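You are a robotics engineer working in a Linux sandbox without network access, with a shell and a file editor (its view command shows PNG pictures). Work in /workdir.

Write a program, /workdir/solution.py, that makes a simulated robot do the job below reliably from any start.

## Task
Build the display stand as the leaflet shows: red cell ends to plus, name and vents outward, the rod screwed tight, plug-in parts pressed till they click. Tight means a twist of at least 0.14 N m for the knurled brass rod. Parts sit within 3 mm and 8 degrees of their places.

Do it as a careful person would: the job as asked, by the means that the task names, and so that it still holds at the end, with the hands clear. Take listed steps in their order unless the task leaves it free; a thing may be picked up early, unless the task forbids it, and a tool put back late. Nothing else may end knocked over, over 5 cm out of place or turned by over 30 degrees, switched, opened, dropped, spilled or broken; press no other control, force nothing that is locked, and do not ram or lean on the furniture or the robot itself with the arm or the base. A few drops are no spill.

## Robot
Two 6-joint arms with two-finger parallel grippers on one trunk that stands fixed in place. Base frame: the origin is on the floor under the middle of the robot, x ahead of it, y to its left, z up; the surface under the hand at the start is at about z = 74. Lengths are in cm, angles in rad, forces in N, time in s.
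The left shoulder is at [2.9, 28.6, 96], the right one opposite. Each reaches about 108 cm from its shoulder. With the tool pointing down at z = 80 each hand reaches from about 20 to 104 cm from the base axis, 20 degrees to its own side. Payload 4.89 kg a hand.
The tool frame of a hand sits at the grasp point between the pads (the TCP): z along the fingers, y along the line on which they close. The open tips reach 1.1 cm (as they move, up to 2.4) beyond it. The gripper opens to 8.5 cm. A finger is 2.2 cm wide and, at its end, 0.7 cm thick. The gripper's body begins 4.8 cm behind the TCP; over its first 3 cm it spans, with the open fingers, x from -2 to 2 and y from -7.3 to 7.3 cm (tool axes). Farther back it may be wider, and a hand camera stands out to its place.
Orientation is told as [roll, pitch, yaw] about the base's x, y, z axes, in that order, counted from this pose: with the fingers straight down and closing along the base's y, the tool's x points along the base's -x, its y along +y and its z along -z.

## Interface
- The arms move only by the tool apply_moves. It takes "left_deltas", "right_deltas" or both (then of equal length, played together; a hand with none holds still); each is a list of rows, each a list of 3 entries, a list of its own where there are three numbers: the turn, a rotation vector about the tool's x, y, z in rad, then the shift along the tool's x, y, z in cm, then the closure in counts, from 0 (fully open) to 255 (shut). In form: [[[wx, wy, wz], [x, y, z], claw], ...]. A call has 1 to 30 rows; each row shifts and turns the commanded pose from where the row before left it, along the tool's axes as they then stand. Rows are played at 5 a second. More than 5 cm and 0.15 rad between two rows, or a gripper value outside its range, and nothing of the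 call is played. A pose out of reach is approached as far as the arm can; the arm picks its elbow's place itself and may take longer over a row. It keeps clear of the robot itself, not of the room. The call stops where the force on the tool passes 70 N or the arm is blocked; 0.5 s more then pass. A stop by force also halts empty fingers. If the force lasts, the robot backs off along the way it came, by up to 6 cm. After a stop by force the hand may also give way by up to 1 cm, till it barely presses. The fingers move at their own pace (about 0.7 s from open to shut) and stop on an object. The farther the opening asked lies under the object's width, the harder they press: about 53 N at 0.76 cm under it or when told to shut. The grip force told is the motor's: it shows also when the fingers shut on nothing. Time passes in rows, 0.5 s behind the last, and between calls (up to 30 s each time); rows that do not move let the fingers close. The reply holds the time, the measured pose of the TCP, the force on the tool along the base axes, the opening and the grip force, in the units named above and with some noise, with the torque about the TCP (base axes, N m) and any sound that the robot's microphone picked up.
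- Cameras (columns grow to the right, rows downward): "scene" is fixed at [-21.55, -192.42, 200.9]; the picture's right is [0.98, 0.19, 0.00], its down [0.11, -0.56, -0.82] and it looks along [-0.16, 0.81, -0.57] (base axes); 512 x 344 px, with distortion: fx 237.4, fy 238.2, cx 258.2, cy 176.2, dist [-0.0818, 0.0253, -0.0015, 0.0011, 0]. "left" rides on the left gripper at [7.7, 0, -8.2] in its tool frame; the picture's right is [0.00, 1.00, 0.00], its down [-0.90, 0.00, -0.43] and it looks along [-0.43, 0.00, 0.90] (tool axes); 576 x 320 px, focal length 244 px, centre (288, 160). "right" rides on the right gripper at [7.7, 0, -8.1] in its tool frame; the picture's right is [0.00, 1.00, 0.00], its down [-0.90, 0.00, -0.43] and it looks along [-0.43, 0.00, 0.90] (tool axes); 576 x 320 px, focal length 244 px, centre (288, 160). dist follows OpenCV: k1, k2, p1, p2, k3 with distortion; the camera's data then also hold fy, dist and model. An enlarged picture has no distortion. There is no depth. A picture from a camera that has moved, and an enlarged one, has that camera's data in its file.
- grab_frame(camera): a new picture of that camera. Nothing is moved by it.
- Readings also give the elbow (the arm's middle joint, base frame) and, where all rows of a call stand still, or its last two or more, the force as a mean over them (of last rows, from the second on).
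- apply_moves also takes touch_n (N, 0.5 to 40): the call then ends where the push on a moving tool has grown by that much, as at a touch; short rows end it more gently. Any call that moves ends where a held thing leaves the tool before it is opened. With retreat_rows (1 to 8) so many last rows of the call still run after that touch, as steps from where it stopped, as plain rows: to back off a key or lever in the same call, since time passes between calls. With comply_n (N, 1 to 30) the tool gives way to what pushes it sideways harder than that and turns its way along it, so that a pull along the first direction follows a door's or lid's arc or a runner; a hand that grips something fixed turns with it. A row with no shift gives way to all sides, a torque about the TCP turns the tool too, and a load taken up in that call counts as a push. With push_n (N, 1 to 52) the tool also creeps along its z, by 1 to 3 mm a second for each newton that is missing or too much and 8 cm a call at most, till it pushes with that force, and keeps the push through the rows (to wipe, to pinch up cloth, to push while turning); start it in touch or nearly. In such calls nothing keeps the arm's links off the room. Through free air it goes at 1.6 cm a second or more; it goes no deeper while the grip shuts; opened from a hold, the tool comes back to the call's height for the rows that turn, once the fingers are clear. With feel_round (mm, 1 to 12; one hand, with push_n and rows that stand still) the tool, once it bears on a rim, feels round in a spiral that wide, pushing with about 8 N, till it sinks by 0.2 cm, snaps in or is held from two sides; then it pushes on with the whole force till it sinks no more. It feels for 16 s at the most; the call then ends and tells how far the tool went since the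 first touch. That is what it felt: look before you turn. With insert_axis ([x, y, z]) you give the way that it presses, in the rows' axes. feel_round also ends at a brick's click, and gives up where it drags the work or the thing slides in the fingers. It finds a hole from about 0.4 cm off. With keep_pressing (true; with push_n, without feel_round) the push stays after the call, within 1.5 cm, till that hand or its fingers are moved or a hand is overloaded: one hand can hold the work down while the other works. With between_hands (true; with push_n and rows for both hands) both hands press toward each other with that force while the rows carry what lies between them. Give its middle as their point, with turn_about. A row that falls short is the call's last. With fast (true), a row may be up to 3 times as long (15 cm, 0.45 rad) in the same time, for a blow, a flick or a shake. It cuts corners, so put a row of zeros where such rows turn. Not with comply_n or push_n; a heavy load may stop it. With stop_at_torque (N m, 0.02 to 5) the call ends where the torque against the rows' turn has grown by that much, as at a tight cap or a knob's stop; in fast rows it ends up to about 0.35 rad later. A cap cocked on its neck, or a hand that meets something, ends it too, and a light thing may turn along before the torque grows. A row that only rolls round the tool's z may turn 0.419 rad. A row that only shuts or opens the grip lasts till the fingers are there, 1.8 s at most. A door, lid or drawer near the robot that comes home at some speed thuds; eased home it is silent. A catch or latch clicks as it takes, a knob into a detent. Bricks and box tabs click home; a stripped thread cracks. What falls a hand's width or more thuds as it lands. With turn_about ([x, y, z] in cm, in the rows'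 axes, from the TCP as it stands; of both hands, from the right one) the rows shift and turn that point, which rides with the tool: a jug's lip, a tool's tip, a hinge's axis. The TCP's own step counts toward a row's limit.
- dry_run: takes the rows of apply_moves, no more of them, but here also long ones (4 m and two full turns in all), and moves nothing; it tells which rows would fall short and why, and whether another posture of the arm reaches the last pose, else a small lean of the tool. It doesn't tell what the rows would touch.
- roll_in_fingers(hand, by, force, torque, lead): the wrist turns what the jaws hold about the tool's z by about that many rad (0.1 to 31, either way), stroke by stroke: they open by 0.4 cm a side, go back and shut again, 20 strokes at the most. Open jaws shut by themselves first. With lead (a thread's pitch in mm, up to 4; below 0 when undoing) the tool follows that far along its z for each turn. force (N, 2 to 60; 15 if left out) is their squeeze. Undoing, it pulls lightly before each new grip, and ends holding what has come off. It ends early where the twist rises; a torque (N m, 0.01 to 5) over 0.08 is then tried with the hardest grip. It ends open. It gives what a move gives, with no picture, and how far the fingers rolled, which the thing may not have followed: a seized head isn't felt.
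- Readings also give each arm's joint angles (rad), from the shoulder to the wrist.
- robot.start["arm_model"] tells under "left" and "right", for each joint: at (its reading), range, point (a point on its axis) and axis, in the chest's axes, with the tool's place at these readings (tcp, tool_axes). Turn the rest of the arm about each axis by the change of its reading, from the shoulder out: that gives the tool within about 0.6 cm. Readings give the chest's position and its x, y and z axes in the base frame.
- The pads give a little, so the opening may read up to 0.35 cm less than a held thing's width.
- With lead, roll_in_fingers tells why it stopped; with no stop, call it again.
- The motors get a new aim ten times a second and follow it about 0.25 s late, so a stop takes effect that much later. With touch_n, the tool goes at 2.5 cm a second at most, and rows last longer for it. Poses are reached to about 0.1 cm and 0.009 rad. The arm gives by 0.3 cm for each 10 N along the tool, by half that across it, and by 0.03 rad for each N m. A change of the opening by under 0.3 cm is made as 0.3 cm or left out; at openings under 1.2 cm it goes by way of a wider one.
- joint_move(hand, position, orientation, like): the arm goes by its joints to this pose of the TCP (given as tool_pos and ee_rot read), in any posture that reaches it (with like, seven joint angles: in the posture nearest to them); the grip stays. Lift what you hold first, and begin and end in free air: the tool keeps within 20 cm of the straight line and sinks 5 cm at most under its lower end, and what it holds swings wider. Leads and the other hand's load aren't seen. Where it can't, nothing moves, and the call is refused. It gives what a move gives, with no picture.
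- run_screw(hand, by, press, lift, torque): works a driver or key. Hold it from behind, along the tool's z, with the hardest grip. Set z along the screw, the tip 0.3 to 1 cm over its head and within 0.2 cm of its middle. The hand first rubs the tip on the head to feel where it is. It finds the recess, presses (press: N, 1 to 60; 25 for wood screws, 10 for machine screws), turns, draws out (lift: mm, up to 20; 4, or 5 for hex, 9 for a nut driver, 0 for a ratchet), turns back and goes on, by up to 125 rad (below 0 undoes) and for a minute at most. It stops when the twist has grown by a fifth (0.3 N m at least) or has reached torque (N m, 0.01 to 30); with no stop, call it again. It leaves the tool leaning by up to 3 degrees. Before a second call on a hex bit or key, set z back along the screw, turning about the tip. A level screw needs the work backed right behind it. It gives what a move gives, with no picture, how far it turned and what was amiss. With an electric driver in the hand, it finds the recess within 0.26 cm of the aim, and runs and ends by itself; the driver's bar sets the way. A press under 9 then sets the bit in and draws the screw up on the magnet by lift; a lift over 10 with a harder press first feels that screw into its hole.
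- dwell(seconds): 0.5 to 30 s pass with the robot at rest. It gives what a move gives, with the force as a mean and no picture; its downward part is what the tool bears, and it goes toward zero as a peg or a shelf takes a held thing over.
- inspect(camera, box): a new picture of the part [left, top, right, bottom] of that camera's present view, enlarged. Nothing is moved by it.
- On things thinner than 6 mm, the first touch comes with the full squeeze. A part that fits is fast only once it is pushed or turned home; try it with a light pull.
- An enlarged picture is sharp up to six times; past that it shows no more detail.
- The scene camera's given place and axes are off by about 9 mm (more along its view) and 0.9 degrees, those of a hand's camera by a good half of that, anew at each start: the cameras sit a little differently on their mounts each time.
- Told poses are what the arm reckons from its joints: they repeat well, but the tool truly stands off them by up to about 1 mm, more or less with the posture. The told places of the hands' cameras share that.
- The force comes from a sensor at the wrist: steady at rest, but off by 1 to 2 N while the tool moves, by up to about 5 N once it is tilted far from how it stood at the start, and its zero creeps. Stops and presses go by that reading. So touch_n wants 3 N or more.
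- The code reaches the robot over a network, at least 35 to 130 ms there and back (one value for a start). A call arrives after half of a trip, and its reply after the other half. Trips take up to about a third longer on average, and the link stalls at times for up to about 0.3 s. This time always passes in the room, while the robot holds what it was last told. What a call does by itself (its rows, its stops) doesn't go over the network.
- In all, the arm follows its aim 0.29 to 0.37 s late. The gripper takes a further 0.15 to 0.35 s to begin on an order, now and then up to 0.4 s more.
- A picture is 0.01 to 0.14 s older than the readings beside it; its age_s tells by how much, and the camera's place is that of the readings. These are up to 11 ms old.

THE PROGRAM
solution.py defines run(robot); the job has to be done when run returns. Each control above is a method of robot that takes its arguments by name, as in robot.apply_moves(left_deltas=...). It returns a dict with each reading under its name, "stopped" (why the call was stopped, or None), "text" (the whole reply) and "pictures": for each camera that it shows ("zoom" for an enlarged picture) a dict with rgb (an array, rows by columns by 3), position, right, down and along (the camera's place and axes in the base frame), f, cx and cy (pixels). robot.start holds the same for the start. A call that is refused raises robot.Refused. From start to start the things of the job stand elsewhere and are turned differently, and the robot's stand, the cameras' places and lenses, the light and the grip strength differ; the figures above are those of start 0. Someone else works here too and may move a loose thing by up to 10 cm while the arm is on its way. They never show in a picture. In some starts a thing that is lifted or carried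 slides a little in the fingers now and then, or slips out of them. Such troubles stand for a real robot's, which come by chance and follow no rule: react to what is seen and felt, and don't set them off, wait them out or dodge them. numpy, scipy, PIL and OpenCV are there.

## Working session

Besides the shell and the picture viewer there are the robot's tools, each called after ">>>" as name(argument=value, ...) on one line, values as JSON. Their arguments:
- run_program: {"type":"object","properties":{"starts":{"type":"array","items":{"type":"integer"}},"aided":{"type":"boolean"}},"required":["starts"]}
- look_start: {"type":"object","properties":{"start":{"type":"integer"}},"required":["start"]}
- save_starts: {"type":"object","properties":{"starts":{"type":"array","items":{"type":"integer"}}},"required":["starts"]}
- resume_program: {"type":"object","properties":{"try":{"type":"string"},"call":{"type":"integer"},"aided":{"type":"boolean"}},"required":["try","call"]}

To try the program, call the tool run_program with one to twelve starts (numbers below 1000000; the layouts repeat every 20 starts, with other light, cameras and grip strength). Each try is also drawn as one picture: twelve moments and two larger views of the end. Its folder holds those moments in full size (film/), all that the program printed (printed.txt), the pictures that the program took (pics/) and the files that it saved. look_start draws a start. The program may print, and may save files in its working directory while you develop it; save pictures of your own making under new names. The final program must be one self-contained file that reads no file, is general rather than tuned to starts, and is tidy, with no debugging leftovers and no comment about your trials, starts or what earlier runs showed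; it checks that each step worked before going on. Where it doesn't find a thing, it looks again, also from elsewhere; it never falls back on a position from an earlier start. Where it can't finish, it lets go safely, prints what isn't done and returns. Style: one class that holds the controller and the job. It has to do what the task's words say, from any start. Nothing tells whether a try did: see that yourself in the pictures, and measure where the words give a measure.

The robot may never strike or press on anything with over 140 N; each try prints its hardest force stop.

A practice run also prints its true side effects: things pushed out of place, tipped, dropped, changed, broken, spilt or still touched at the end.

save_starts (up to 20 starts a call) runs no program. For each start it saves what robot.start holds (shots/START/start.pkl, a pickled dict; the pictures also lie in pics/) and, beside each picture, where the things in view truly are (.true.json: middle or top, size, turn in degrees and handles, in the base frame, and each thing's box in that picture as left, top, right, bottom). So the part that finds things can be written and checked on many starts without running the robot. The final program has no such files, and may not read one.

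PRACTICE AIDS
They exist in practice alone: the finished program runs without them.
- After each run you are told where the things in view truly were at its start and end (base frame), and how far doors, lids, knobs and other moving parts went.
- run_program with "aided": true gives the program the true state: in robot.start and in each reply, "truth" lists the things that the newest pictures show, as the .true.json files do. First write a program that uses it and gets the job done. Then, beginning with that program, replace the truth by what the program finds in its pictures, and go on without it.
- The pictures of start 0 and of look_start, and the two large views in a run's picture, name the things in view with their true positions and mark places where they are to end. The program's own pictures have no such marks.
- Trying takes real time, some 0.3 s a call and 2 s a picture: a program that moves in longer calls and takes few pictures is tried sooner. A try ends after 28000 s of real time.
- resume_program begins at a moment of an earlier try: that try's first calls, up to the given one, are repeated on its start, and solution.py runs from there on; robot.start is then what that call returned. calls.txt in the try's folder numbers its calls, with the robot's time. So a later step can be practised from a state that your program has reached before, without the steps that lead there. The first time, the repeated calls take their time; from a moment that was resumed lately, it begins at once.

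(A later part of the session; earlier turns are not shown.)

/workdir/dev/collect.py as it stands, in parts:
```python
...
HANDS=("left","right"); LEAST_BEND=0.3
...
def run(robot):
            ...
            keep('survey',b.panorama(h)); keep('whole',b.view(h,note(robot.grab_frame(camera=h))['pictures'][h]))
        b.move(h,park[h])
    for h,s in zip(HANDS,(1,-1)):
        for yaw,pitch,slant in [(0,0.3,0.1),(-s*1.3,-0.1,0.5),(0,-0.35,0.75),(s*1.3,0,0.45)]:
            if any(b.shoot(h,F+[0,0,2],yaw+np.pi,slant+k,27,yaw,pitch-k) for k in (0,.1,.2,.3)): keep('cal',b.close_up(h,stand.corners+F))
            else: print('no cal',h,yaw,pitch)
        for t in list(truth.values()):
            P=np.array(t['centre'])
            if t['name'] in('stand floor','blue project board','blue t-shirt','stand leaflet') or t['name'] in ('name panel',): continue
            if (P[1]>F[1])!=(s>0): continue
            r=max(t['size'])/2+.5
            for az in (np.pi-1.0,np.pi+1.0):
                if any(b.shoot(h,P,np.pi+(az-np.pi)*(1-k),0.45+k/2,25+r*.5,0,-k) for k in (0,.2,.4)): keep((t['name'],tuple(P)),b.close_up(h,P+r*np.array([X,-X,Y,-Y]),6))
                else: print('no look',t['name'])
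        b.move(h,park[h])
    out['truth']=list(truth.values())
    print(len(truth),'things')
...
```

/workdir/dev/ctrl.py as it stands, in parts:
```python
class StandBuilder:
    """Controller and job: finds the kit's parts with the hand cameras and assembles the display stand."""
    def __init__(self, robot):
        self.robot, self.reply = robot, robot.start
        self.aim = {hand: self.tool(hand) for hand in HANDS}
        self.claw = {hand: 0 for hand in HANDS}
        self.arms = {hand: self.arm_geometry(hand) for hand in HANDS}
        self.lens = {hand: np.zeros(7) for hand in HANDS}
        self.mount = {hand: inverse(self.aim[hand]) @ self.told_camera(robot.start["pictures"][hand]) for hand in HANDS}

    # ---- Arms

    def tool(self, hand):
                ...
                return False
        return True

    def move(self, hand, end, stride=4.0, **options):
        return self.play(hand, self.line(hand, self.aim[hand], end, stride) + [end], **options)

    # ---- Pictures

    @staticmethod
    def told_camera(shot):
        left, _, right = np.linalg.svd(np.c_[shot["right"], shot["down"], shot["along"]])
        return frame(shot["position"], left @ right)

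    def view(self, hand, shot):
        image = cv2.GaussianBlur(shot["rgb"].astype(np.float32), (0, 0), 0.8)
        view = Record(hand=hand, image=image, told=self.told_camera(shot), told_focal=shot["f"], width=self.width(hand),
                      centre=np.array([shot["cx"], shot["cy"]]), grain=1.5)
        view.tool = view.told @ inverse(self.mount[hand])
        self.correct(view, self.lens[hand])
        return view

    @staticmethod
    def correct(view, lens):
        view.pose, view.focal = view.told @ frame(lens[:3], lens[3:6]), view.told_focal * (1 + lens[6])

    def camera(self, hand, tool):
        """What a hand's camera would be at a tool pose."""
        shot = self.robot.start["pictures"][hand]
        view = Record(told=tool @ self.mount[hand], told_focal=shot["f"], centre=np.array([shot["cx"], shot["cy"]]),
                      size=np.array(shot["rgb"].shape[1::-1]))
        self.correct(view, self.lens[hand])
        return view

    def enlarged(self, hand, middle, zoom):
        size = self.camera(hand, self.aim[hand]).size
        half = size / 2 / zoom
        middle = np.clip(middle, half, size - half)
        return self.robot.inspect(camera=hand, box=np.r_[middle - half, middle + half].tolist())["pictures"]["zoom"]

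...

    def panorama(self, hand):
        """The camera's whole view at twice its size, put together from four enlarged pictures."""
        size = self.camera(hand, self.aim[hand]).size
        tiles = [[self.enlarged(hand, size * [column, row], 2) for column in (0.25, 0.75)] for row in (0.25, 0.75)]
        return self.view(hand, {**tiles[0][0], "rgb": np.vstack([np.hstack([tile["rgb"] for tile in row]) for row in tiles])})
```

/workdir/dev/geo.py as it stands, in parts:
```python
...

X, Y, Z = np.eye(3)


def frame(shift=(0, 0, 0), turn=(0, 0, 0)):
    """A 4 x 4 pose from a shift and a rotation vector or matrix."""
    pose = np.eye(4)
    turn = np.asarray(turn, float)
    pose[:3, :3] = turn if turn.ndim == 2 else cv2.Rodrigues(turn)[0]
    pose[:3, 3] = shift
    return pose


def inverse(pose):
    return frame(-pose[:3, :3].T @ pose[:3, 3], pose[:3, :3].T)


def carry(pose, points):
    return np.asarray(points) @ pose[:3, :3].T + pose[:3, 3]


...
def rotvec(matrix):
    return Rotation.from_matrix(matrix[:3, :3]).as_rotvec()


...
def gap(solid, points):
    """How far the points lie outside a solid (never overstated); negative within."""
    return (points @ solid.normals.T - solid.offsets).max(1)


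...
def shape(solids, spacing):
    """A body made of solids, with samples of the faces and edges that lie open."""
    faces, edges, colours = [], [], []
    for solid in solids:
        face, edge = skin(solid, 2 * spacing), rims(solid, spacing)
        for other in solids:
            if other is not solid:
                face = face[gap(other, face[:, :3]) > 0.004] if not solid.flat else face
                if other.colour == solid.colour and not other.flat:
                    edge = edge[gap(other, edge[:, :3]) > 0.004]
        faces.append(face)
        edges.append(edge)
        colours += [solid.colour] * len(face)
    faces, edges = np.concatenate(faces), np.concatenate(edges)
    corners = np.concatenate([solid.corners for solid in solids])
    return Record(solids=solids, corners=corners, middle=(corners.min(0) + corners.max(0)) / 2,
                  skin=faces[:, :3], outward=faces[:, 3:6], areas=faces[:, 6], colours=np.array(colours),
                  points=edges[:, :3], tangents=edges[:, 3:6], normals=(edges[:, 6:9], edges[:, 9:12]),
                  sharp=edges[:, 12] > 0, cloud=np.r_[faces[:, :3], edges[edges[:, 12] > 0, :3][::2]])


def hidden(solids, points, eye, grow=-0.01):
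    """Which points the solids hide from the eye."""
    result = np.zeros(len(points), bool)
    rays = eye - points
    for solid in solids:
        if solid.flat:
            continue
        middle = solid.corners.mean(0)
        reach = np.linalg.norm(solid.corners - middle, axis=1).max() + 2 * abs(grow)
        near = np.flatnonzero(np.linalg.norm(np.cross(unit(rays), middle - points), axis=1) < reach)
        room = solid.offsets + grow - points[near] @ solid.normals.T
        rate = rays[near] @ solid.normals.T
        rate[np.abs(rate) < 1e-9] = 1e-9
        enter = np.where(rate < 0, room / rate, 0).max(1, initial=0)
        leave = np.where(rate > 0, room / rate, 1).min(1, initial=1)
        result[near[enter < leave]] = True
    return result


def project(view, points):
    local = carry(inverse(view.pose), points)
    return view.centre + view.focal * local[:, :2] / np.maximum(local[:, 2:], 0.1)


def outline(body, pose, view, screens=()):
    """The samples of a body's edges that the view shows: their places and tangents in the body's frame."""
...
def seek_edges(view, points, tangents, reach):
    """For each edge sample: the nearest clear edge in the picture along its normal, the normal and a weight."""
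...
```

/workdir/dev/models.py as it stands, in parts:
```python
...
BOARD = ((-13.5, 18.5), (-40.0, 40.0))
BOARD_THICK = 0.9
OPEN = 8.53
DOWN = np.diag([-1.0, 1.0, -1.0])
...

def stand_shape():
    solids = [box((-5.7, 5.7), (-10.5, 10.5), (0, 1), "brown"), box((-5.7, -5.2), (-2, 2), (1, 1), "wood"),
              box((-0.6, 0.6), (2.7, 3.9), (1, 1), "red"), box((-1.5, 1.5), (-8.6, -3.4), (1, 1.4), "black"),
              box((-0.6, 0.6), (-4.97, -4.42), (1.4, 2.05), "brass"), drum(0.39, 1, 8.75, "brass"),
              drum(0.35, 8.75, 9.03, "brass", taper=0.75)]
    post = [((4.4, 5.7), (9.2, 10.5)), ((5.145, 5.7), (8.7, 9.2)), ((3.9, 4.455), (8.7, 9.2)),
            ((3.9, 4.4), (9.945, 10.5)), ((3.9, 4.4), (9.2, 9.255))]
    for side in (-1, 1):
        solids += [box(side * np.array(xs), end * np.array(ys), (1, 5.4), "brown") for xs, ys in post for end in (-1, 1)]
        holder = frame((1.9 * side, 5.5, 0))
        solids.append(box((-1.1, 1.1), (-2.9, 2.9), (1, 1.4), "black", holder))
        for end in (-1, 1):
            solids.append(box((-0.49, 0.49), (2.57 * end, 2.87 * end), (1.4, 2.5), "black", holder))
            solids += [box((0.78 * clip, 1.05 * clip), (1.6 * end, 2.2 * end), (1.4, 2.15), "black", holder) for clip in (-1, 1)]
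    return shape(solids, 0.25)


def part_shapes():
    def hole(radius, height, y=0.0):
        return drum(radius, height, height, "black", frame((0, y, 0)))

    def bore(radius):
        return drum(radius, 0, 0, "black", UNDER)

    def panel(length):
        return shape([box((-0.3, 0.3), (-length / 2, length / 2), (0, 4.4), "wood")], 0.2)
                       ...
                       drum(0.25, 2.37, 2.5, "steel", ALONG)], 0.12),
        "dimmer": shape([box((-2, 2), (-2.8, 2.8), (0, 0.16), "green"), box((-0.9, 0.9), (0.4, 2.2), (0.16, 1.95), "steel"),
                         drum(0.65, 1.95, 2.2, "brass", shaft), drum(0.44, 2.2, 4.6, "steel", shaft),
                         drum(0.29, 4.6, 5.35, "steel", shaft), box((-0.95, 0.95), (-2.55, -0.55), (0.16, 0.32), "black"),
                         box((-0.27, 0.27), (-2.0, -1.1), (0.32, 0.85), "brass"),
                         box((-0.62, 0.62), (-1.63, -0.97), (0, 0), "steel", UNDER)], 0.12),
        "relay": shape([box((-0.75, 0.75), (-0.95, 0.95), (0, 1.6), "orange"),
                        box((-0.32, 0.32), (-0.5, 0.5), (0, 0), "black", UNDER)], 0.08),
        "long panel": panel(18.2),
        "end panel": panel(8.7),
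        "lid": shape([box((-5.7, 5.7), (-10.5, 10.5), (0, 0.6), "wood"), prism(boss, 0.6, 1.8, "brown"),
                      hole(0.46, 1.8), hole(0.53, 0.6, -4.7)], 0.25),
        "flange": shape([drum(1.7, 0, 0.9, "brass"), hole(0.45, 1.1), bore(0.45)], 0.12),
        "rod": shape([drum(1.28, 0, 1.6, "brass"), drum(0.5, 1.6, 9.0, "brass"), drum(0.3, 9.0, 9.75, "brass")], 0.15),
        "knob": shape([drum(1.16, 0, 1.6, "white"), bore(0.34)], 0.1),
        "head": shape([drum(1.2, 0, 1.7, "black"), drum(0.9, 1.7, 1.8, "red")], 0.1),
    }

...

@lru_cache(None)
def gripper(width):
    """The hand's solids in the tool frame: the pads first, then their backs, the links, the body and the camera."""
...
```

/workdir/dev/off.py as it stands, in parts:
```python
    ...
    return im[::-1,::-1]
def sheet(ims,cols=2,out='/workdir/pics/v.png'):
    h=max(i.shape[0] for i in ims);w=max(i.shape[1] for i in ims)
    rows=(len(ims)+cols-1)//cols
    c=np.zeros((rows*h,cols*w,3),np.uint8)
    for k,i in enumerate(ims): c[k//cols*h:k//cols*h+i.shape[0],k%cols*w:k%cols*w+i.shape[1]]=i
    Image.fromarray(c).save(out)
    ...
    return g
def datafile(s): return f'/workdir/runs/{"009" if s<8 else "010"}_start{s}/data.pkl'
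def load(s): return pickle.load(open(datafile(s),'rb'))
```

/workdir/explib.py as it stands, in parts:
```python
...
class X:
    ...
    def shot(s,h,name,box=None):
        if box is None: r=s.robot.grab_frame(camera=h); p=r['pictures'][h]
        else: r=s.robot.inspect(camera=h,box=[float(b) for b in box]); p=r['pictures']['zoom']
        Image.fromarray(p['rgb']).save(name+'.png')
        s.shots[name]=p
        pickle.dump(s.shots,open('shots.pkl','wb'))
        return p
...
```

```bash
cd /workdir/dev; python3 - <<'E'
s=open('geo.py').read()
a=s.index('def hidden('); 
s=s.replace('''    faces, edges = np.concatenate(faces), np.concatenate(edges)
    corners = np.concatenate([solid.corners for solid in solids])
    return Record(solids=solids, corners=corners, middle=(corners.min(0) + corners.max(0)) / 2,
                  skin=faces[:, :3], outward=faces[:, 3:6], areas=faces[:, 6], colours=np.array(colours),
                  points=edges[:, :3], tangents=edges[:, 3:6], normals=(edges[:, 6:9], edges[:, 9:12]),
                  sharp=edges[:, 12] > 0, cloud=np.r_[faces[:, :3], edges[edges[:, 12] > 0, :3][::2]])
''','''    faces, edges = np.concatenate(faces), np.concatenate(edges)
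    corners = np.concatenate([solid.corners for solid in solids])
    middle = (corners.min(0) + corners.max(0)) / 2
    odds = np.minimum(1, faces[:, 6] / faces[:, 6].sum() * 500)
    some = np.flatnonzero(np.diff(np.floor(np.cumsum(np.r_[0, odds]))))
    places, outward = faces[some, :3], faces[some, 3:6]
    shown = [np.maximum(0, outward @ way) * ~hidden(solids, places, middle + 40 * way) for way in COMPASS]
    return Record(solids=solids, corners=corners, middle=middle, radius=np.linalg.norm(corners - middle, axis=1).max(),
                  skin=places, shown=shown * (faces[:, 6] / odds)[some], colours=np.array(colours)[some],
                  points=edges[:, :3], tangents=edges[:, 3:6], normals=(edges[:, 6:9], edges[:, 9:12]),
                  sharp=edges[:, 12] > 0, cloud=thinned(np.r_[corners, edges[:, :3], faces[:, :3]], 0.3))


def thinned(points, spacing):
    """The first point in each cell of a grid."""
    return points[np.unique(np.floor(points / spacing), axis=0, return_index=True)[1]]
''')
s=s.replace('''X, Y, Z = np.eye(3)
''','''X, Y, Z = np.eye(3)
COMPASS = np.array([(np.sqrt(1 - z * z) * np.cos(2.39996 * i), np.sqrt(1 - z * z) * np.sin(2.39996 * i), z)
                    for i, z in enumerate(np.linspace(-0.997, 0.997, 300))])
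''')
s=s.replace('''        colours += [solid.colour] * len(face)''','''        colours += [COLOURS.index(solid.colour)] * len(face)''')
s=s.replace('''                face = face[gap(other, face[:, :3]) > 0.004] if not solid.flat else face''','''                face = face if solid.flat else face[gap(other, face[:, :3]) > 0.004]''')
s=s.replace('''

def frame(''','''
# How the materials look in a picture that is balanced on the board: some typical RGB values of each.
SWATCHES = {
    "board": [(62, 76, 103), (45, 56, 76)],
    "table": [(170, 141, 103), (125, 103, 75)],
    "wood": [(225, 195, 140), (140, 115, 75)],
    "brown": [(85, 60, 45), (45, 32, 25)],
    "black": [(15, 15, 17), (42, 42, 44)],
    "brass": [(200, 155, 60), (110, 80, 28), (250, 225, 140)],
    "grey": [(125, 125, 125), (65, 68, 72)],
    "steel": [(130, 125, 115), (220, 220, 215), (70, 68, 62)],
    "white": [(225, 222, 210), (130, 125, 110)],
    "green": [(40, 100, 65), (18, 62, 30)],
    "red": [(205, 45, 32), (140, 30, 22)],
    "orange": [(225, 110, 40), (140, 65, 25)],
    "cloth": [(40, 72, 105), (25, 45, 68)],
}
COLOURS = list(SWATCHES)


def frame(''',1)
s+='''def tone(rgb):
    """Brightness, redness and blueness of colours, on a scale where exposure and colour cast are offsets."""
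    return np.log(np.asarray(rgb, np.float32) + 6) @ np.float32([[1 / 3, 1, 0], [1 / 3, -1, -1], [1 / 3, 0, 1]])


def colour_odds():
    """For each material and each cell of tone space: from -1, surely not that material, to 1, surely not the ground."""
    cells = np.moveaxis(np.indices(TONE_CELLS), 0, -1).reshape(-1, 3) * TONE_STEP + TONE_LOW
    density = []
    for name, swatches in SWATCHES.items():
        tones = tone(swatches)
        widths = np.array([0.22, 0.03, 0.035]) + np.abs(tones * [0, 0.1, 0.1]) + np.clip(4 - tones[:, :1], 0, 2) * 0.04
        density.append(np.mean([np.exp(-0.5 * (((cells - middle) / width) ** 2).sum(1)) / width.prod()
                                for middle, width in zip(tones, widths)], 0) + 0.05)
    density = np.array(density)
    ground = 0.4 * density[:2].sum(0) + 0.02 * density[2:].sum(0)
    return np.float32((density - ground) / (density + ground))


TONE_LOW, TONE_STEP, TONE_CELLS = np.array([2.0, -1.4, -1.6]), np.array([0.1, 0.03, 0.03]), (42, 115, 85)


def silhouette(view, solids, pose):
    """The pixels that solids cover."""
    mask = np.zeros(view.image.shape[:2], np.uint8)
    for solid in solids:
        local = carry(inverse(view.pose) @ pose, solid.corners)
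        if local[:, 2].min() > 0.2:
            pixels = view.centre + view.focal * local[:, :2] / local[:, 2:]
            cv2.fillConvexPoly(mask, cv2.convexHull(np.int32(pixels)), 1)
    return mask


def evidence(body, poses, view):
    """For each pose: how much of the body's projected area has its colours in the view, and how much is in view."""
    local = np.float32(inverse(view.pose) @ poses)
    eyes = -np.einsum("nij,ni->nj", local[:, :3, :3], local[:, :3, 3]) - body.middle
    shown = body.shown[(eyes @ COMPASS.T).argmax(1)]
    points = np.float32(body.skin) @ local[:, :3, :3].transpose(0, 2, 1) + local[:, None, :3, 3]
    pixels = points[..., :2] * (view.focal / np.maximum(points[..., 2:], 0.1)) + view.centre
    column, row = [np.clip(pixels[..., i] + 1, 0, view.tones.shape[1 - i] - 1).astype(int) for i in (0, 1)]
    cells = view.tones[row, column]
    shown = shown * (cells >= 0)
    return (shown * ODDS[body.colours, cells]).sum(1), shown.sum(1)


ODDS = colour_odds()


'''
open('geo.py','w').write(s)
E
cat > see.py <<'E'

    # ---- Seeing

    def ground(self, points):
        """The height of the board or the table under the points."""
        local = carry(inverse(self.stand), points)
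        inside = np.all([(local[..., i] > low) & (local[..., i] < high) for i, (low, high) in enumerate(BOARD)], 0)
        return self.stand[2, 3] - BOARD_THICK * ~inside

    def rested(self, body, poses):
        """The poses, lowered or raised till the body touches the ground."""
        points = body.cloud[::1 + len(body.cloud) // 150] @ poses[:, :3, :3].transpose(0, 2, 1) + poses[:, None, :3, 3]
        poses[:, 2, 3] -= (points[..., 2] - self.ground(points)).min(1)
        return poses

    def search(self, body, views, seeds, shift, turn, resting=False, rounds=10, keep=10):
        """Climb from the best seeds to the poses whose colours fit the views best. Gives poses and merits, best first."""
        def merit(poses):
            total = sum(evidence(body, poses, view)[0] for view in views) / len(views)
            return total - resting * 0.08 * body.shown.sum(1).mean() * (poses[:, 2] @ np.r_[body.middle, 1] - poses[:, 2] @ np.r_[body.middle, 1].mean() * 0 - self.stand[2, 3])

        poses = self.rested(body, seeds) if resting else seeds
        poses = poses[np.argsort(-merit(poses))[:keep]]
        for size in 0.75 ** np.arange(rounds):
            noise = self.chance.normal(size=(len(poses), 30, 6)) * np.r_[shift, turn] * size
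            noise *= self.chance.random(noise.shape) < 0.6
            noise[:, 0] = 0
            tried = np.repeat(poses, 30, 0)
            middles = tried[:, :3] @ np.r_[body.middle, 1] + noise.reshape(-1, 6)[:, :3]
            tried[:, :3, :3] = Rotation.from_rotvec(noise.reshape(-1, 6)[:, 3:]).as_matrix() @ tried[:, :3, :3]
            tried[:, :3, 3] = middles - tried[:, :3, :3] @ body.middle
            merits = merit(self.rested(body, tried) if resting else tried).reshape(-1, 30)
            poses = tried[merits.argmax(1) + 30 * np.arange(len(poses))]
        order = np.argsort(-merits.max(1))
        return poses[order], merits.max(1)[order]

    def screens(self, view):
        return [(gripper(round(view.width, 1))[:6], view.tool)]

    def fit(self, body, pose, views, play, reaches=(0.25, 0.15, 0.08, 0.05, 0.05), screens=(), lens=None):
        """Move a body till its edges lie on those in the views. Play is how far it may be off, along and about the
        base's axes. With a lens, that is fitted too. Gives the pose and the share of its edges that were found."""
        change = np.r_[np.zeros(6), np.zeros(7) if lens is None else lens]
        stiffness = np.diag(np.r_[play, LENS_PLAY * (1e-6 if lens is None else 1)] ** -2.0)
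        middle, first, share = carry(pose, body.middle), pose, 0.0
        for reach in reaches:
            slopes, misses, weights, widths = [], [], [], []
            for view in views:
                index = outline(body, pose, view, [*screens, *self.screens(view)])
                if len(index) < 10:
                    continue
                points = carry(pose, body.points[index])
                local = carry(inverse(view.pose), points)
                span = max(2, round(reach * view.focal / np.median(local[:, 2])))
                found, normals, weight = seek_edges(view, points, body.tangents[index] @ pose[:3, :3].T, span)
                offsets = (normals * local[:, :2]).sum(1) / local[:, 2]
                pull = np.c_[normals, -offsets] * view.focal / local[:, 2:]
                push = pull @ view.pose[:3, :3].T
                slopes.append(np.c_[push, np.cross(points - middle - change[:3], push), -pull, -np.cross(local, pull), offsets * view.focal])
                misses.append(((project(view, points) - found) * normals).sum(1))
                weights.append(weight * min(1, 60 / len(index)))
                widths.append(np.full(len(index), 0.3 + span / 5))
            if not slopes:
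                break
            slopes, misses, weights, widths = map(np.concatenate, (slopes, misses, weights, widths))
            step = np.zeros(13)
            for _ in range(6):
                trust = weights / (1 + ((misses + slopes @ step) / widths) ** 2) ** 1.5 / widths ** 2
                step = -np.linalg.solve(slopes.T @ (slopes * trust[:, None]) + stiffness, slopes.T @ (trust * misses) + stiffness @ change)
            change += step
            share = np.mean((np.abs(misses + slopes @ step) < 1.2) & (weights > 0))
            pose = frame(middle + change[:3], change[3:6]) @ frame(-middle) @ first
            if lens is not None:
                lens[:] = change[6:]
                for view in views:
                    self.correct(view, lens)
        return pose, share

    def patches(self, view, colour, size):
        """Where the view shows patches of a colour of about that size: points just above the ground."""
        cells = view.tones[1:-1, 1:-1]
        odds = np.where(cells >= 0, ODDS[COLOURS.index(colour), cells], -1)
        scale = size * view.focal / (view.pose[2, 3] - self.stand[2, 3])
        smooth = cv2.blur(odds, (round(scale) | 1,) * 2, borderType=cv2.BORDER_REPLICATE)
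        count, _, stats, middles = cv2.connectedComponentsWithStats(np.uint8(smooth > max(0.0, smooth.max() - 0.9)))
        middles = middles[1:][np.argsort(-stats[1:, 4])[:8]]
        rays = np.c_[(middles - view.centre) / view.focal, np.ones(len(middles))] @ view.pose[:3, :3].T
        return view.pose[:3, 3] + rays * ((self.stand[2, 3] + 1 - view.pose[2, 3]) / rays[:, 2:])
E
python3 - <<'E'
s=open('/workdir/dev/ctrl.py').read()
a=s.index('    def view(self'); b=s.index('    @staticmethod\n    def correct')
s=s[:a]+'''    def view(self, hand, shot):
        """A picture with its camera's data, and its colours balanced on the board or the table."""
        image = cv2.GaussianBlur(shot["rgb"].astype(np.float32), (0, 0), 0.8)
        view = Record(hand=hand, image=image, told=self.told_camera(shot), told_focal=shot["f"], width=self.width(hand),
                      centre=np.array([shot["cx"], shot["cy"]]), grain=1.5)
        view.tool = view.told @ inverse(self.mount[hand])
        self.correct(view, self.lens[hand])
        tones = tone(image)
        some = tones[::4, ::4].reshape(-1, 3)
        for name in ("board", "table"):
            offsets = some - tone(SWATCHES[name][0])
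            near = np.abs(offsets[:, 1:] - self.cast[hand][1:]).max(1) < 0.16
            if near.mean() > 0.08:
                self.cast[hand] = np.median(offsets[near], 0)
                break
        cells = np.int32(np.clip((tones - self.cast[hand] - TONE_LOW) / TONE_STEP + 0.5, 0, np.subtract(TONE_CELLS, 1)))
        fingers = cv2.dilate(silhouette(view, self.screens(view)[0][0], view.tool), np.ones((round(view.focal / 25) | 1,) * 2))
        cells = np.where(fingers, -1, np.ravel_multi_index(np.moveaxis(cells, -1, 0), TONE_CELLS))
        view.tones = np.pad(cells, 1, constant_values=-1)
        return view

'''+s[b:]
a=s.index('    def panorama(')
s=s[:a]+'''    def panorama(self, hand):
        """The camera's whole view, as four enlarged pictures."""
        size = self.camera(hand, self.aim[hand]).size
        return [self.view(hand, self.enlarged(hand, size * [column, row], 2)) for column in (0.25, 0.75) for row in (0.25, 0.75)]
'''
s=s.replace('''        self.lens = {hand: np.zeros(7) for hand in HANDS}
''','''        self.lens = {hand: np.zeros(7) for hand in HANDS}
        self.cast = {hand: np.zeros(3) for hand in HANDS}
        self.chance = np.random.default_rng(0)
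        self.stand = frame((0, 0, TABLE + BOARD_THICK))
''')
open('/workdir/dev/ctrl.py','w').write(s)
s=open('/workdir/dev/models.py').read()
s=s.replace('OPEN = 8.53','TABLE = 74.0\nOPEN = 8.53\nHANDS = ("left", "right")\nLEAST_BEND = 0.3\nLENS_PLAY = np.array([0.5, 0.5, 0.5, 0.015, 0.015, 0.015, 0.01])')
open('/workdir/dev/models.py','w').write(s)
E
cat > har.py <<'E'
# offline harness: builds the class from the dev sources and feeds it recorded views
import pickle,sys,time,numpy as np,cv2
from PIL import Image
SRC=['geo.py','models.py','ctrl.py','see.py']
import os
for extra in ('plan.py','job.py'):
    if os.path.exists('/workdir/dev/'+extra): SRC.append(extra)
exec(compile(''.join(open('/workdir/dev/'+f).read() for f in SRC),'/workdir/dev/_all.py','exec')); open('/workdir/dev/_all.py','w').write(''.join(open('/workdir/dev/'+f).read() for f in SRC))
np.set_printoptions(precision=3,suppress=True,linewidth=170)
def datafile(s): return f'/workdir/runs/{"009" if s<8 else "010"}_start{s}/data.pkl'
def load(s): return pickle.load(open(datafile(s),'rb'))
def builder(s):
    st=pickle.load(open(f'/workdir/shots/{s}/start.pkl','rb'))
    return StandBuilder(Record(start=st))
def mk(b,v):
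    tag,hand,told,f,c,w,rgb=v
    b.reply={**b.reply,hand+'_width':w}
    def one(rgb,c):
        view=b.view(hand,dict(rgb=rgb,position=told[:3,3],right=told[:3,0],down=told[:3,1],along=told[:3,2],f=f,cx=c[0],cy=c[1])); view.rgb=np.ascontiguousarray(rgb); view.tag=tag; view.cast=b.cast[hand].copy(); return view
    if rgb.shape[1]>600: return [one(rgb[r:r+320,q:q+576],c-[q,r]) for q in (0,576) for r in (0,320)]
    return [one(rgb,c)]
def draw(view,items,scale=1,colour=(0,255,255)):
    im=cv2.resize(view.rgb,None,fx=scale,fy=scale,interpolation=cv2.INTER_CUBIC)
    for body,pose in items:
        idx=outline(body,pose,view)
        if len(idx)==0: continue
        for u,v in project(view,carry(pose,body.points[idx])):
            cv2.circle(im,(int((u*scale-.5)*16),int((v*scale-.5)*16)),10,colour,-1,cv2.LINE_AA,4)
    return np.ascontiguousarray(im[::-1,::-1])
def crop(view,body,pose,size=200,items=None,pad=1.25):
    p=project(view,carry(pose,body.corners)); m=(p.min(0)+p.max(0))/2; h=max(np.ptp(p,axis=0).max()/2*pad,10); sc=size/2/h
    M=np.float32([[sc,0,size/2-m[0]*sc+.5*sc-.5],[0,sc,size/2-m[1]*sc+.5*sc-.5]])
    im=cv2.warpAffine(view.rgb,M,(size,size),flags=cv2.INTER_CUBIC)
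    for bd,ps in items if items is not None else [(body,pose)]:
        idx=outline(bd,ps,view)
        if len(idx):
            for u,v in (project(view,carry(ps,bd.points[idx]))-m)*sc+size/2-.5: cv2.circle(im,(int(u*16),int(v*16)),8,(0,255,255),-1,cv2.LINE_AA,4)
    return np.ascontiguousarray(im[::-1,::-1])
def label(im,text): cv2.putText(im,text,(2,12),0,.4,(255,255,255),1,cv2.LINE_AA); return im
def sheet(ims,cols=2,out='/workdir/pics/v.png'):
    h=max(i.shape[0] for i in ims);w=max(i.shape[1] for i in ims)
    c=np.zeros(((len(ims)+cols-1)//cols*h,cols*w,3),np.uint8)
    for k,i in enumerate(ims): c[k//cols*h:k//cols*h+i.shape[0],k%cols*w:k%cols*w+i.shape[1]]=i
    Image.fromarray(c).save(out)
KIND={'ballast weight':'weight','green cell':'cell','dimmer board':'dimmer','orange relay':'relay','stand lid':'lid','brass flange':'flange','knurled brass rod':'rod','padded rod head':'head','dimmer knob':'knob','vent panel':'long panel','name panel':'long panel','end panel':'end panel'}
E
cat > t6.py <<'E'
from har import *
t=time.time(); stand=stand_shape(); print('shape',time.time()-t,len(stand.skin),len(stand.points),len(stand.cloud))
res={}
for s in range(20):
    d=load(s); b=builder(s); res[s]={}
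    for h in HANDS:
        t=time.time()
        sv=[x for v in d['views'] if v[0]=='survey' and v[1]==h for x in mk(b,v)]
        cal=[x for v in d['views'] if v[0]=='cal' and v[1]==h for x in mk(b,v)]
        P=frame(d['F'])
        P,sh=b.fit(stand,P,cal,[.5,.5,.3,1e-4,1e-4,.01],(1,.7,.5,.35,.25,.15,.1,.06,.05),lens=b.lens[h])
        res[s][h]=(b.lens[h].copy(),P)
        print(s,h[0],P[:3,3]-d['F'],rotvec(P)[2].round(4),b.lens[h],round(sh,2),round(time.time()-t,1))
pickle.dump(res,open('cal.pkl','wb'))
E
python3 t6.py
```

```text
shape 0.9038305282592773 499 3080 4350
0 l [0.02  0.016 0.041] 0.0009 [-0.236  0.002  0.559  0.003  0.002  0.    -0.002] 0.91 0.4
0 r [ 0.013  0.011 -0.007] -0.0006 [ 0.297  0.018 -0.091  0.01   0.004  0.008 -0.004] 0.91 0.4
1 l [ 0.015  0.117 -0.014] 0.0001 [ 0.556  0.349 -0.387  0.003  0.002  0.    -0.007] 0.89 0.4
1 r [0.039 0.122 0.072] -0.0018 [-0.26  -0.067 -0.054 -0.003 -0.002  0.    -0.005] 0.86 0.4
2 l [ 0.055 -0.008 -0.014] -0.0018 [-0.049 -0.141  0.654  0.004  0.002  0.004 -0.005] 0.91 0.4
2 r [ 0.055 -0.04  -0.01 ] -0.0042 [ 0.099 -0.061 -1.344  0.004  0.004 -0.003 -0.011] 0.89 0.4
3 l [ 0.028 -0.054 -0.005] -0.0001 [ 0.252 -0.314 -0.621 -0.002  0.008 -0.004 -0.007] 0.91 0.4
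3 r [-0.004 -0.011 -0.034] -0.0018 [ 0.013 -0.245  0.327  0.002 -0.007  0.002 -0.005] 0.9 0.4
4 l [-0.053  0.037 -0.109] -0.0012 [-0.204  0.468 -0.033 -0.002 -0.005 -0.002 -0.005] 0.89 0.4
4 r [-0.017 -0.026  0.001] 0.001 [ 0.074 -0.309 -0.385  0.003 -0.006  0.005 -0.007] 0.93 0.4
5 l [0.031 0.045 0.072] 0.0003 [ 0.295  0.264  0.527  0.008 -0.001 -0.003 -0.004] 0.91 0.4
5 r [ 0.066 -0.091  0.027] -0.0026 [-0.247 -0.091  0.355 -0.004  0.002  0.006 -0.003] 0.91 0.4
6 l [-0.003  0.025 -0.016] -0.003 [-0.034 -0.105 -0.036  0.001  0.004  0.005 -0.006] 0.87 0.4
6 r [-0.001  0.048  0.05 ] -0.0008 [ 0.239 -0.325  0.446 -0.004 -0.001  0.007 -0.002] 0.9 0.4
7 l [-0.035  0.014 -0.03 ] -0.0001 [-0.379  0.493  0.801  0.003 -0.006 -0.002 -0.003] 0.91 0.4
7 r [-0.019  0.002  0.021] 0.0013 [ 0.131  0.441  0.465 -0.001 -0.009 -0.    -0.005] 0.92 0.4
8 l [-0.012  0.081  0.023] 0.0029 [ 0.151  0.153 -0.169 -0.008 -0.008 -0.003 -0.004] 0.92 0.4
8 r [-0.019  0.085  0.054] 0.0023 [-0.107 -0.48   0.722 -0.007 -0.002  0.002 -0.004] 0.89 0.4
9 l [-0.057 -0.051 -0.123] -0.0015 [ 0.427 -0.047  0.13  -0.     0.006 -0.005 -0.006] 0.91 0.4
9 r [ 0.002  0.015 -0.1  ] -0.0011 [-0.07   0.407  0.84   0.003  0.002  0.    -0.004] 0.91 0.4
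10 l [-0.005 -0.053  0.134] -0.0044 [ 0.132  0.166  0.19   0.002 -0.002 -0.009 -0.004] 0.88 0.4
10 r [-0.072  0.081  0.023] 0.0025 [ 0.187 -0.245  0.937 -0.001  0.002 -0.002 -0.003] 0.91 0.4
11 l [0.028 0.026 0.055] -0.0028 [ 0.106 -0.322  0.744  0.003 -0.004  0.    -0.003] 0.9 0.4
11 r [ 0.039  0.05  -0.047] -0.0012 [ 0.22  -0.217 -0.127  0.011  0.002  0.001 -0.008] 0.91 0.4
12 l [-0.068 -0.011 -0.148] -0.0011 [-0.03  -0.056 -0.258  0.001  0.007  0.003 -0.007] 0.91 0.4
12 r [ 0.042 -0.045  0.049] 0.0001 [-0.345  0.191  0.787  0.003  0.001  0.002 -0.005] 0.91 0.4
13 l [ 0.005 -0.024 -0.068] -0.0023 [-0.149 -0.113 -0.205 -0.002 -0.004 -0.003 -0.006] 0.91 0.4
13 r [0.05  0.089 0.062] 0.0013 [ 0.159  0.056 -0.205 -0.01   0.003 -0.    -0.006] 0.93 0.4
14 l [0.043 0.017 0.016] -0.0027 [ 0.402  0.271  0.164  0.008  0.006 -0.01  -0.006] 0.92 0.4
14 r [0.044 0.023 0.008] -0.0033 [ 0.33  -0.013  0.126  0.002  0.007 -0.008 -0.004] 0.93 0.4
15 l [ 0.022  0.107 -0.028] -0.0029 [-0.022 -0.017  0.695 -0.001 -0.003 -0.006 -0.003] 0.88 0.4
15 r [-0.043  0.098  0.026] 0.0035 [ 0.237 -0.096 -0.433 -0.006 -0.006 -0.002 -0.008] 0.91 0.4
16 l [ 0.205 -0.212 -0.002] -0.0007 [-0.403  0.178 -0.404  0.008 -0.004  0.001 -0.008] 0.51 0.4
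16 r [-0.043  0.004 -0.132] -0.0031 [-0.168 -0.312  0.235  0.005 -0.013  0.002 -0.004] 0.9 0.4
17 l [-0.013  0.015 -0.043] 0.0008 [ 0.376  0.617 -0.517 -0.001  0.009  0.007 -0.006] 0.89 0.4
17 r [-0.056  0.079 -0.043] 0.0015 [-0.103 -0.236  0.02  -0.008 -0.008  0.004 -0.005] 0.88 0.4
18 l [-0.007  0.008  0.041] -0.0011 [-0.027 -0.13  -0.261 -0.004  0.003  0.004 -0.009] 0.9 0.4
18 r [-0.154 -0.136 -0.068] 0.0054 [ 0.171  0.144 -0.609 -0.     0.003 -0.    -0.005] 0.53 0.4
19 l [0.028 0.064 0.021] -0.0016 [-0.213  0.346 -0.109  0.004  0.004 -0.002 -0.006] 0.92 0.4
19 r [ 0.02  -0.007  0.01 ] -0.0033 [ 0.426  0.014 -0.206 -0.006  0.001 -0.003 -0.005] 0.89 0.4
```

```bash
cd /workdir/dev; python3 - <<'E'
s=open('see.py').read()
s=s.replace('''            return total - resting * 0.08 * body.shown.sum(1).mean() * (poses[:, 2] @ np.r_[body.middle, 1] - poses[:, 2] @ np.r_[body.middle, 1].mean() * 0 - self.stand[2, 3])
''','''            middles = poses[:, :3] @ np.r_[body.middle, 1]
            return total / body.shown.sum(1).mean() - resting * 0.1 * (middles[:, 2] - self.stand[2, 3]) / body.radius
''')
s+='''
    def calibrate(self, hand, views, pose):
        """Fit a camera's mount and focal length, and the stand's pose, to views of the stand from several sides."""
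        body, rows, places = self.shapes["stand"], [], []
        for view in views:
            guess = self.search(body, [view], pose[None].copy(), [0.8, 0.8, 0.8], [0, 0, 0.02], keep=1, rounds=12)[0][0]
            places.append(self.fit(body, guess, [view], [0.5, 0.5, 0.5, 0.02, 0.02, 0.02])[0][:3, 3])
            rows.append(np.c_[np.eye(3), -view.told[:3, :3]])
        prior = np.c_[np.zeros((3, 3)), 0.1 * np.eye(3)]
        solved = np.linalg.lstsq(np.vstack(rows + [prior]), np.concatenate(places + [np.zeros(3)]), rcond=None)[0]
        self.lens[hand][:3] += solved[3:]
        for view in views:
            self.correct(view, self.lens[hand])
        return self.fit(body, frame(solved[:3], guess[:3, :3]), views, [0.5, 0.5, 0.5, 1e-4, 1e-4, 0.02],
                        (0.4, 0.3, 0.2, 0.12, 0.08, 0.05, 0.05), lens=self.lens[hand])

    def seeds(self, body, spots, count=600):
        """Poses of a body around the spots: upright at every heading, and turned anyhow."""
        upright = Rotation.from_rotvec(np.outer(np.arange(36) * np.pi / 18, Z)).as_matrix()
        turns = np.r_[upright, Rotation.random(count, random_state=self.chance).as_matrix()]
        poses = np.tile(np.eye(4), (len(spots), len(turns), 1, 1))
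        poses[..., :3, :3] = turns
        poses[..., :3, 3] = np.array(spots)[:, None] - turns @ body.middle
        return poses.reshape(-1, 4, 4)
'''
open('see.py','w').write(s)
s=open('ctrl.py').read()
s=s.replace('''        self.chance =''','''        self.shapes = {"stand": stand_shape(), **part_shapes()}
        self.chance =''')
open('ctrl.py','w').write(s)
s=open('models.py').read()
s=s.replace('def stand_shape','@lru_cache(None)\ndef stand_shape').replace('def part_shapes','@lru_cache(None)\ndef part_shapes')
open('models.py','w').write(s)
E
cat > t6.py <<'E'
from har import *
res={}
for s in range(20):
    d=load(s); b=builder(s); res[s]={}; o=[]
    for h in HANDS:
        t=time.time()
        sv=[x for v in d['views'] if v[0]=='survey' and v[1]==h for x in mk(b,v)]
        cal=[x for v in d['views'] if v[0]=='cal' and v[1]==h for x in mk(b,v)]
        P,sh=b.calibrate(h,cal,frame(d['F']+[.5,-.5,.2],[0,0,.01]))
        res[s][h]=(b.lens[h].copy(),P)
        o.append(f"{(P[:3,3]-d['F']).round(2)} {rotvec(P)[2]:.4f} {sh:.2f}")
    print(s,' | '.join(o),round(time.time()-t,1))
pickle.dump(res,open('cal.pkl','wb'))
E
python3 t6.py
cat > t7.py <<'E'
from har import *
cal=pickle.load(open('cal.pkl','rb')); out={}; ims={}
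for s in range(20):
    d=load(s); b=builder(s)
    for h in HANDS: b.lens[h]=cal[s][h][0]
    groups={}
    for v in d['views']:
        vs=mk(b,v)
        if isinstance(v[0],tuple): groups.setdefault(v[0],[]).extend(vs)
    for (name,P),views in groups.items():
        k=KIND[name]; body=b.shapes[k]; b.stand=cal[s][views[0].hand][1]
        if 'panel' in k: continue
        t=time.time()
        poses,m=b.search(body,views,b.seeds(body,[np.array(P)+[.3,.3,0]]),[.4,.4,0],[.25]*3,True)
        pose,sh=b.fit(body,poses[0],views,[.2]*3+[.1]*3)
        ev=np.array([evidence(body,pose[None],v) for v in views]).sum(0)[:,0]
        T=[t for t in d['truth'] if t['name']==name and tuple(t['centre'])==P][0]
        tilt=np.degrees(np.arccos(pose[2,2]))
        out[s,name,P]=(k,pose)
        ims.setdefault(k,[]).append(label(crop(views[s%2],body,pose,150),f"{s} {ev[0]/ev[1]:.2f} {sh:.2f} {tilt:.0f}/{T['tilt']}"))
pickle.dump((out,ims),open('poses.pkl','wb'))
E
time python3 t7.py; cat > sh.py <<'E'
from har import *
out,ims=pickle.load(open('poses.pkl','rb'))
sheet([i for k in sys.argv[1:] for i in ims[k][:20]],10)
E
python3 sh.py dimmer rod relay lid
```

```text
0 [0.02 0.02 0.04] 0.0029 0.91 | [ 0.01  0.01 -0.  ] 0.0025 0.92 0.6
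1 [ 0.02  0.12 -0.01] -0.0011 0.89 | [0.04 0.12 0.07] -0.0040 0.86 0.6
2 [ 0.05 -0.01 -0.01] -0.0010 0.91 | [ 0.06 -0.04 -0.01] -0.0024 0.89 0.6
3 [ 0.03 -0.05 -0.01] 0.0015 0.91 | [-0.   -0.01 -0.03] -0.0017 0.90 0.6
4 [-0.05  0.04 -0.11] -0.0016 0.89 | [-0.02 -0.03  0.  ] 0.0039 0.92 0.6
5 [0.03 0.04 0.07] 0.0014 0.91 | [ 0.07 -0.09  0.03] -0.0022 0.91 0.6
6 [-0.    0.02 -0.02] -0.0029 0.87 | [-0.    0.05  0.05] -0.0008 0.90 0.6
7 [-0.04  0.01 -0.03] 0.0003 0.91 | [-0.02  0.    0.02] 0.0023 0.92 0.6
8 [-0.01  0.08  0.02] 0.0079 0.92 | [-0.02  0.08  0.06] 0.0011 0.89 0.6
9 [-0.06 -0.05 -0.13] -0.0017 0.91 | [ 0.    0.02 -0.1 ] -0.0022 0.91 0.6
10 [-0.01 -0.05  0.14] -0.0022 0.88 | [-0.07  0.08  0.02] 0.0031 0.91 0.6
11 [0.03 0.03 0.06] -0.0016 0.90 | [ 0.04  0.05 -0.05] -0.0011 0.91 0.6
12 [-0.07 -0.01 -0.15] 0.0010 0.91 | [ 0.04 -0.05  0.05] 0.0008 0.91 0.6
13 [ 0.01 -0.02 -0.07] -0.0030 0.90 | [0.05 0.09 0.06] 0.0033 0.93 0.6
14 [0.04 0.02 0.01] -0.0025 0.92 | [ 0.04 -0.03 -0.  ] 0.0472 0.51 0.6
15 [ 0.02  0.11 -0.03] -0.0005 0.88 | [-0.04  0.1   0.03] 0.0045 0.91 0.6
16 [-0.06 -0.02 -0.11] -0.0015 0.85 | [-0.04  0.   -0.13] -0.0025 0.90 0.6
17 [-0.01  0.01 -0.04] 0.0017 0.89 | [-0.06  0.08 -0.04] 0.0033 0.88 0.6
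18 [-0.01  0.01  0.04] -0.0002 0.90 | [-0.09  0.01 -0.05] 0.0045 0.90 0.6
19 [0.03 0.06 0.02] -0.0010 0.92 | [ 0.02 -0.01  0.01] -0.0046 0.89 0.5
real	0m37.987s
user	1m0.213s
sys	0m0.355s
```

View /workdir/pics/v.png

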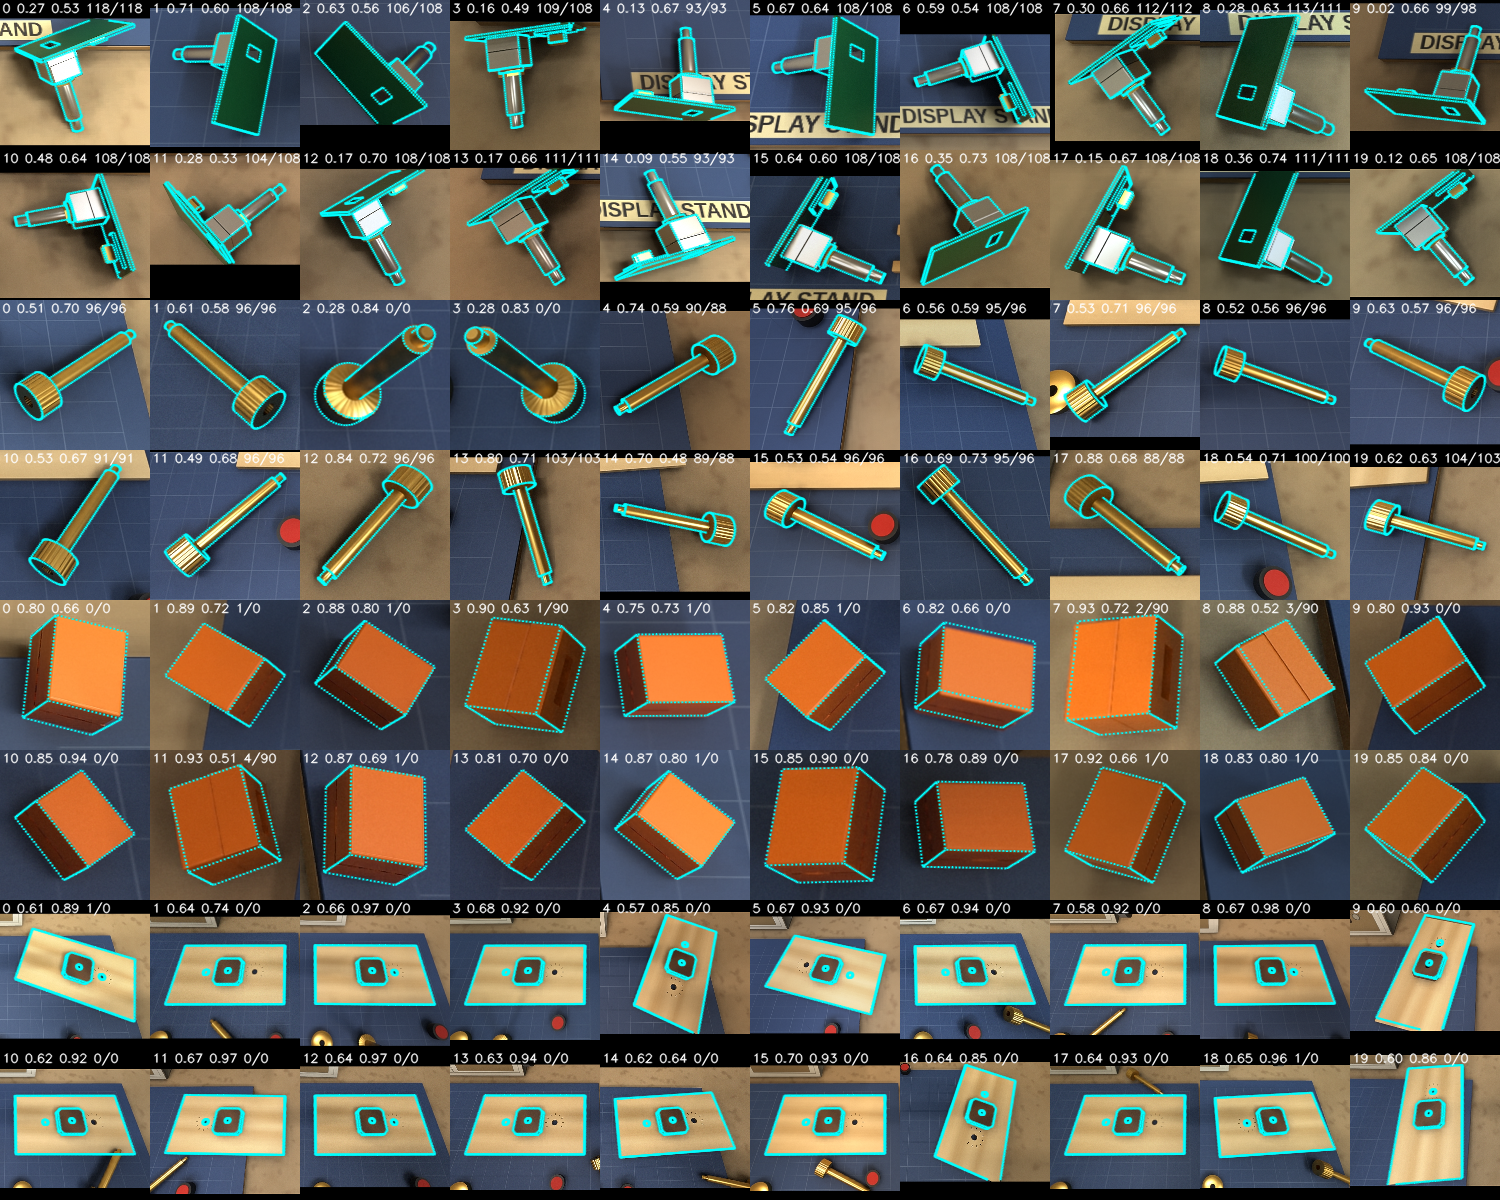

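```bash
cd /workdir/dev; cat > t8.py <<'E'
from har import *
cal=pickle.load(open('cal.pkl','rb')); out,_=pickle.load(open('poses.pkl','rb')); ims=[]
for s in (3,7,8,11,17,2,10,16,0):
    d=load(s); b=builder(s)
    for h in HANDS: b.lens[h]=cal[s][h][0]
    for v in d['views']:
        if isinstance(v[0],tuple) and v[0][0]=='orange relay':
            view=mk(b,v)[0]; k,pose=out[(s,)+v[0]]
            im=crop(view,b.shapes[k],pose,240,[]); ims.append(label(np.uint8(255*(im/255.)**.6),str(s)))
sheet(ims,6)
E
python3 t8.py
```

```text
(no output)
```

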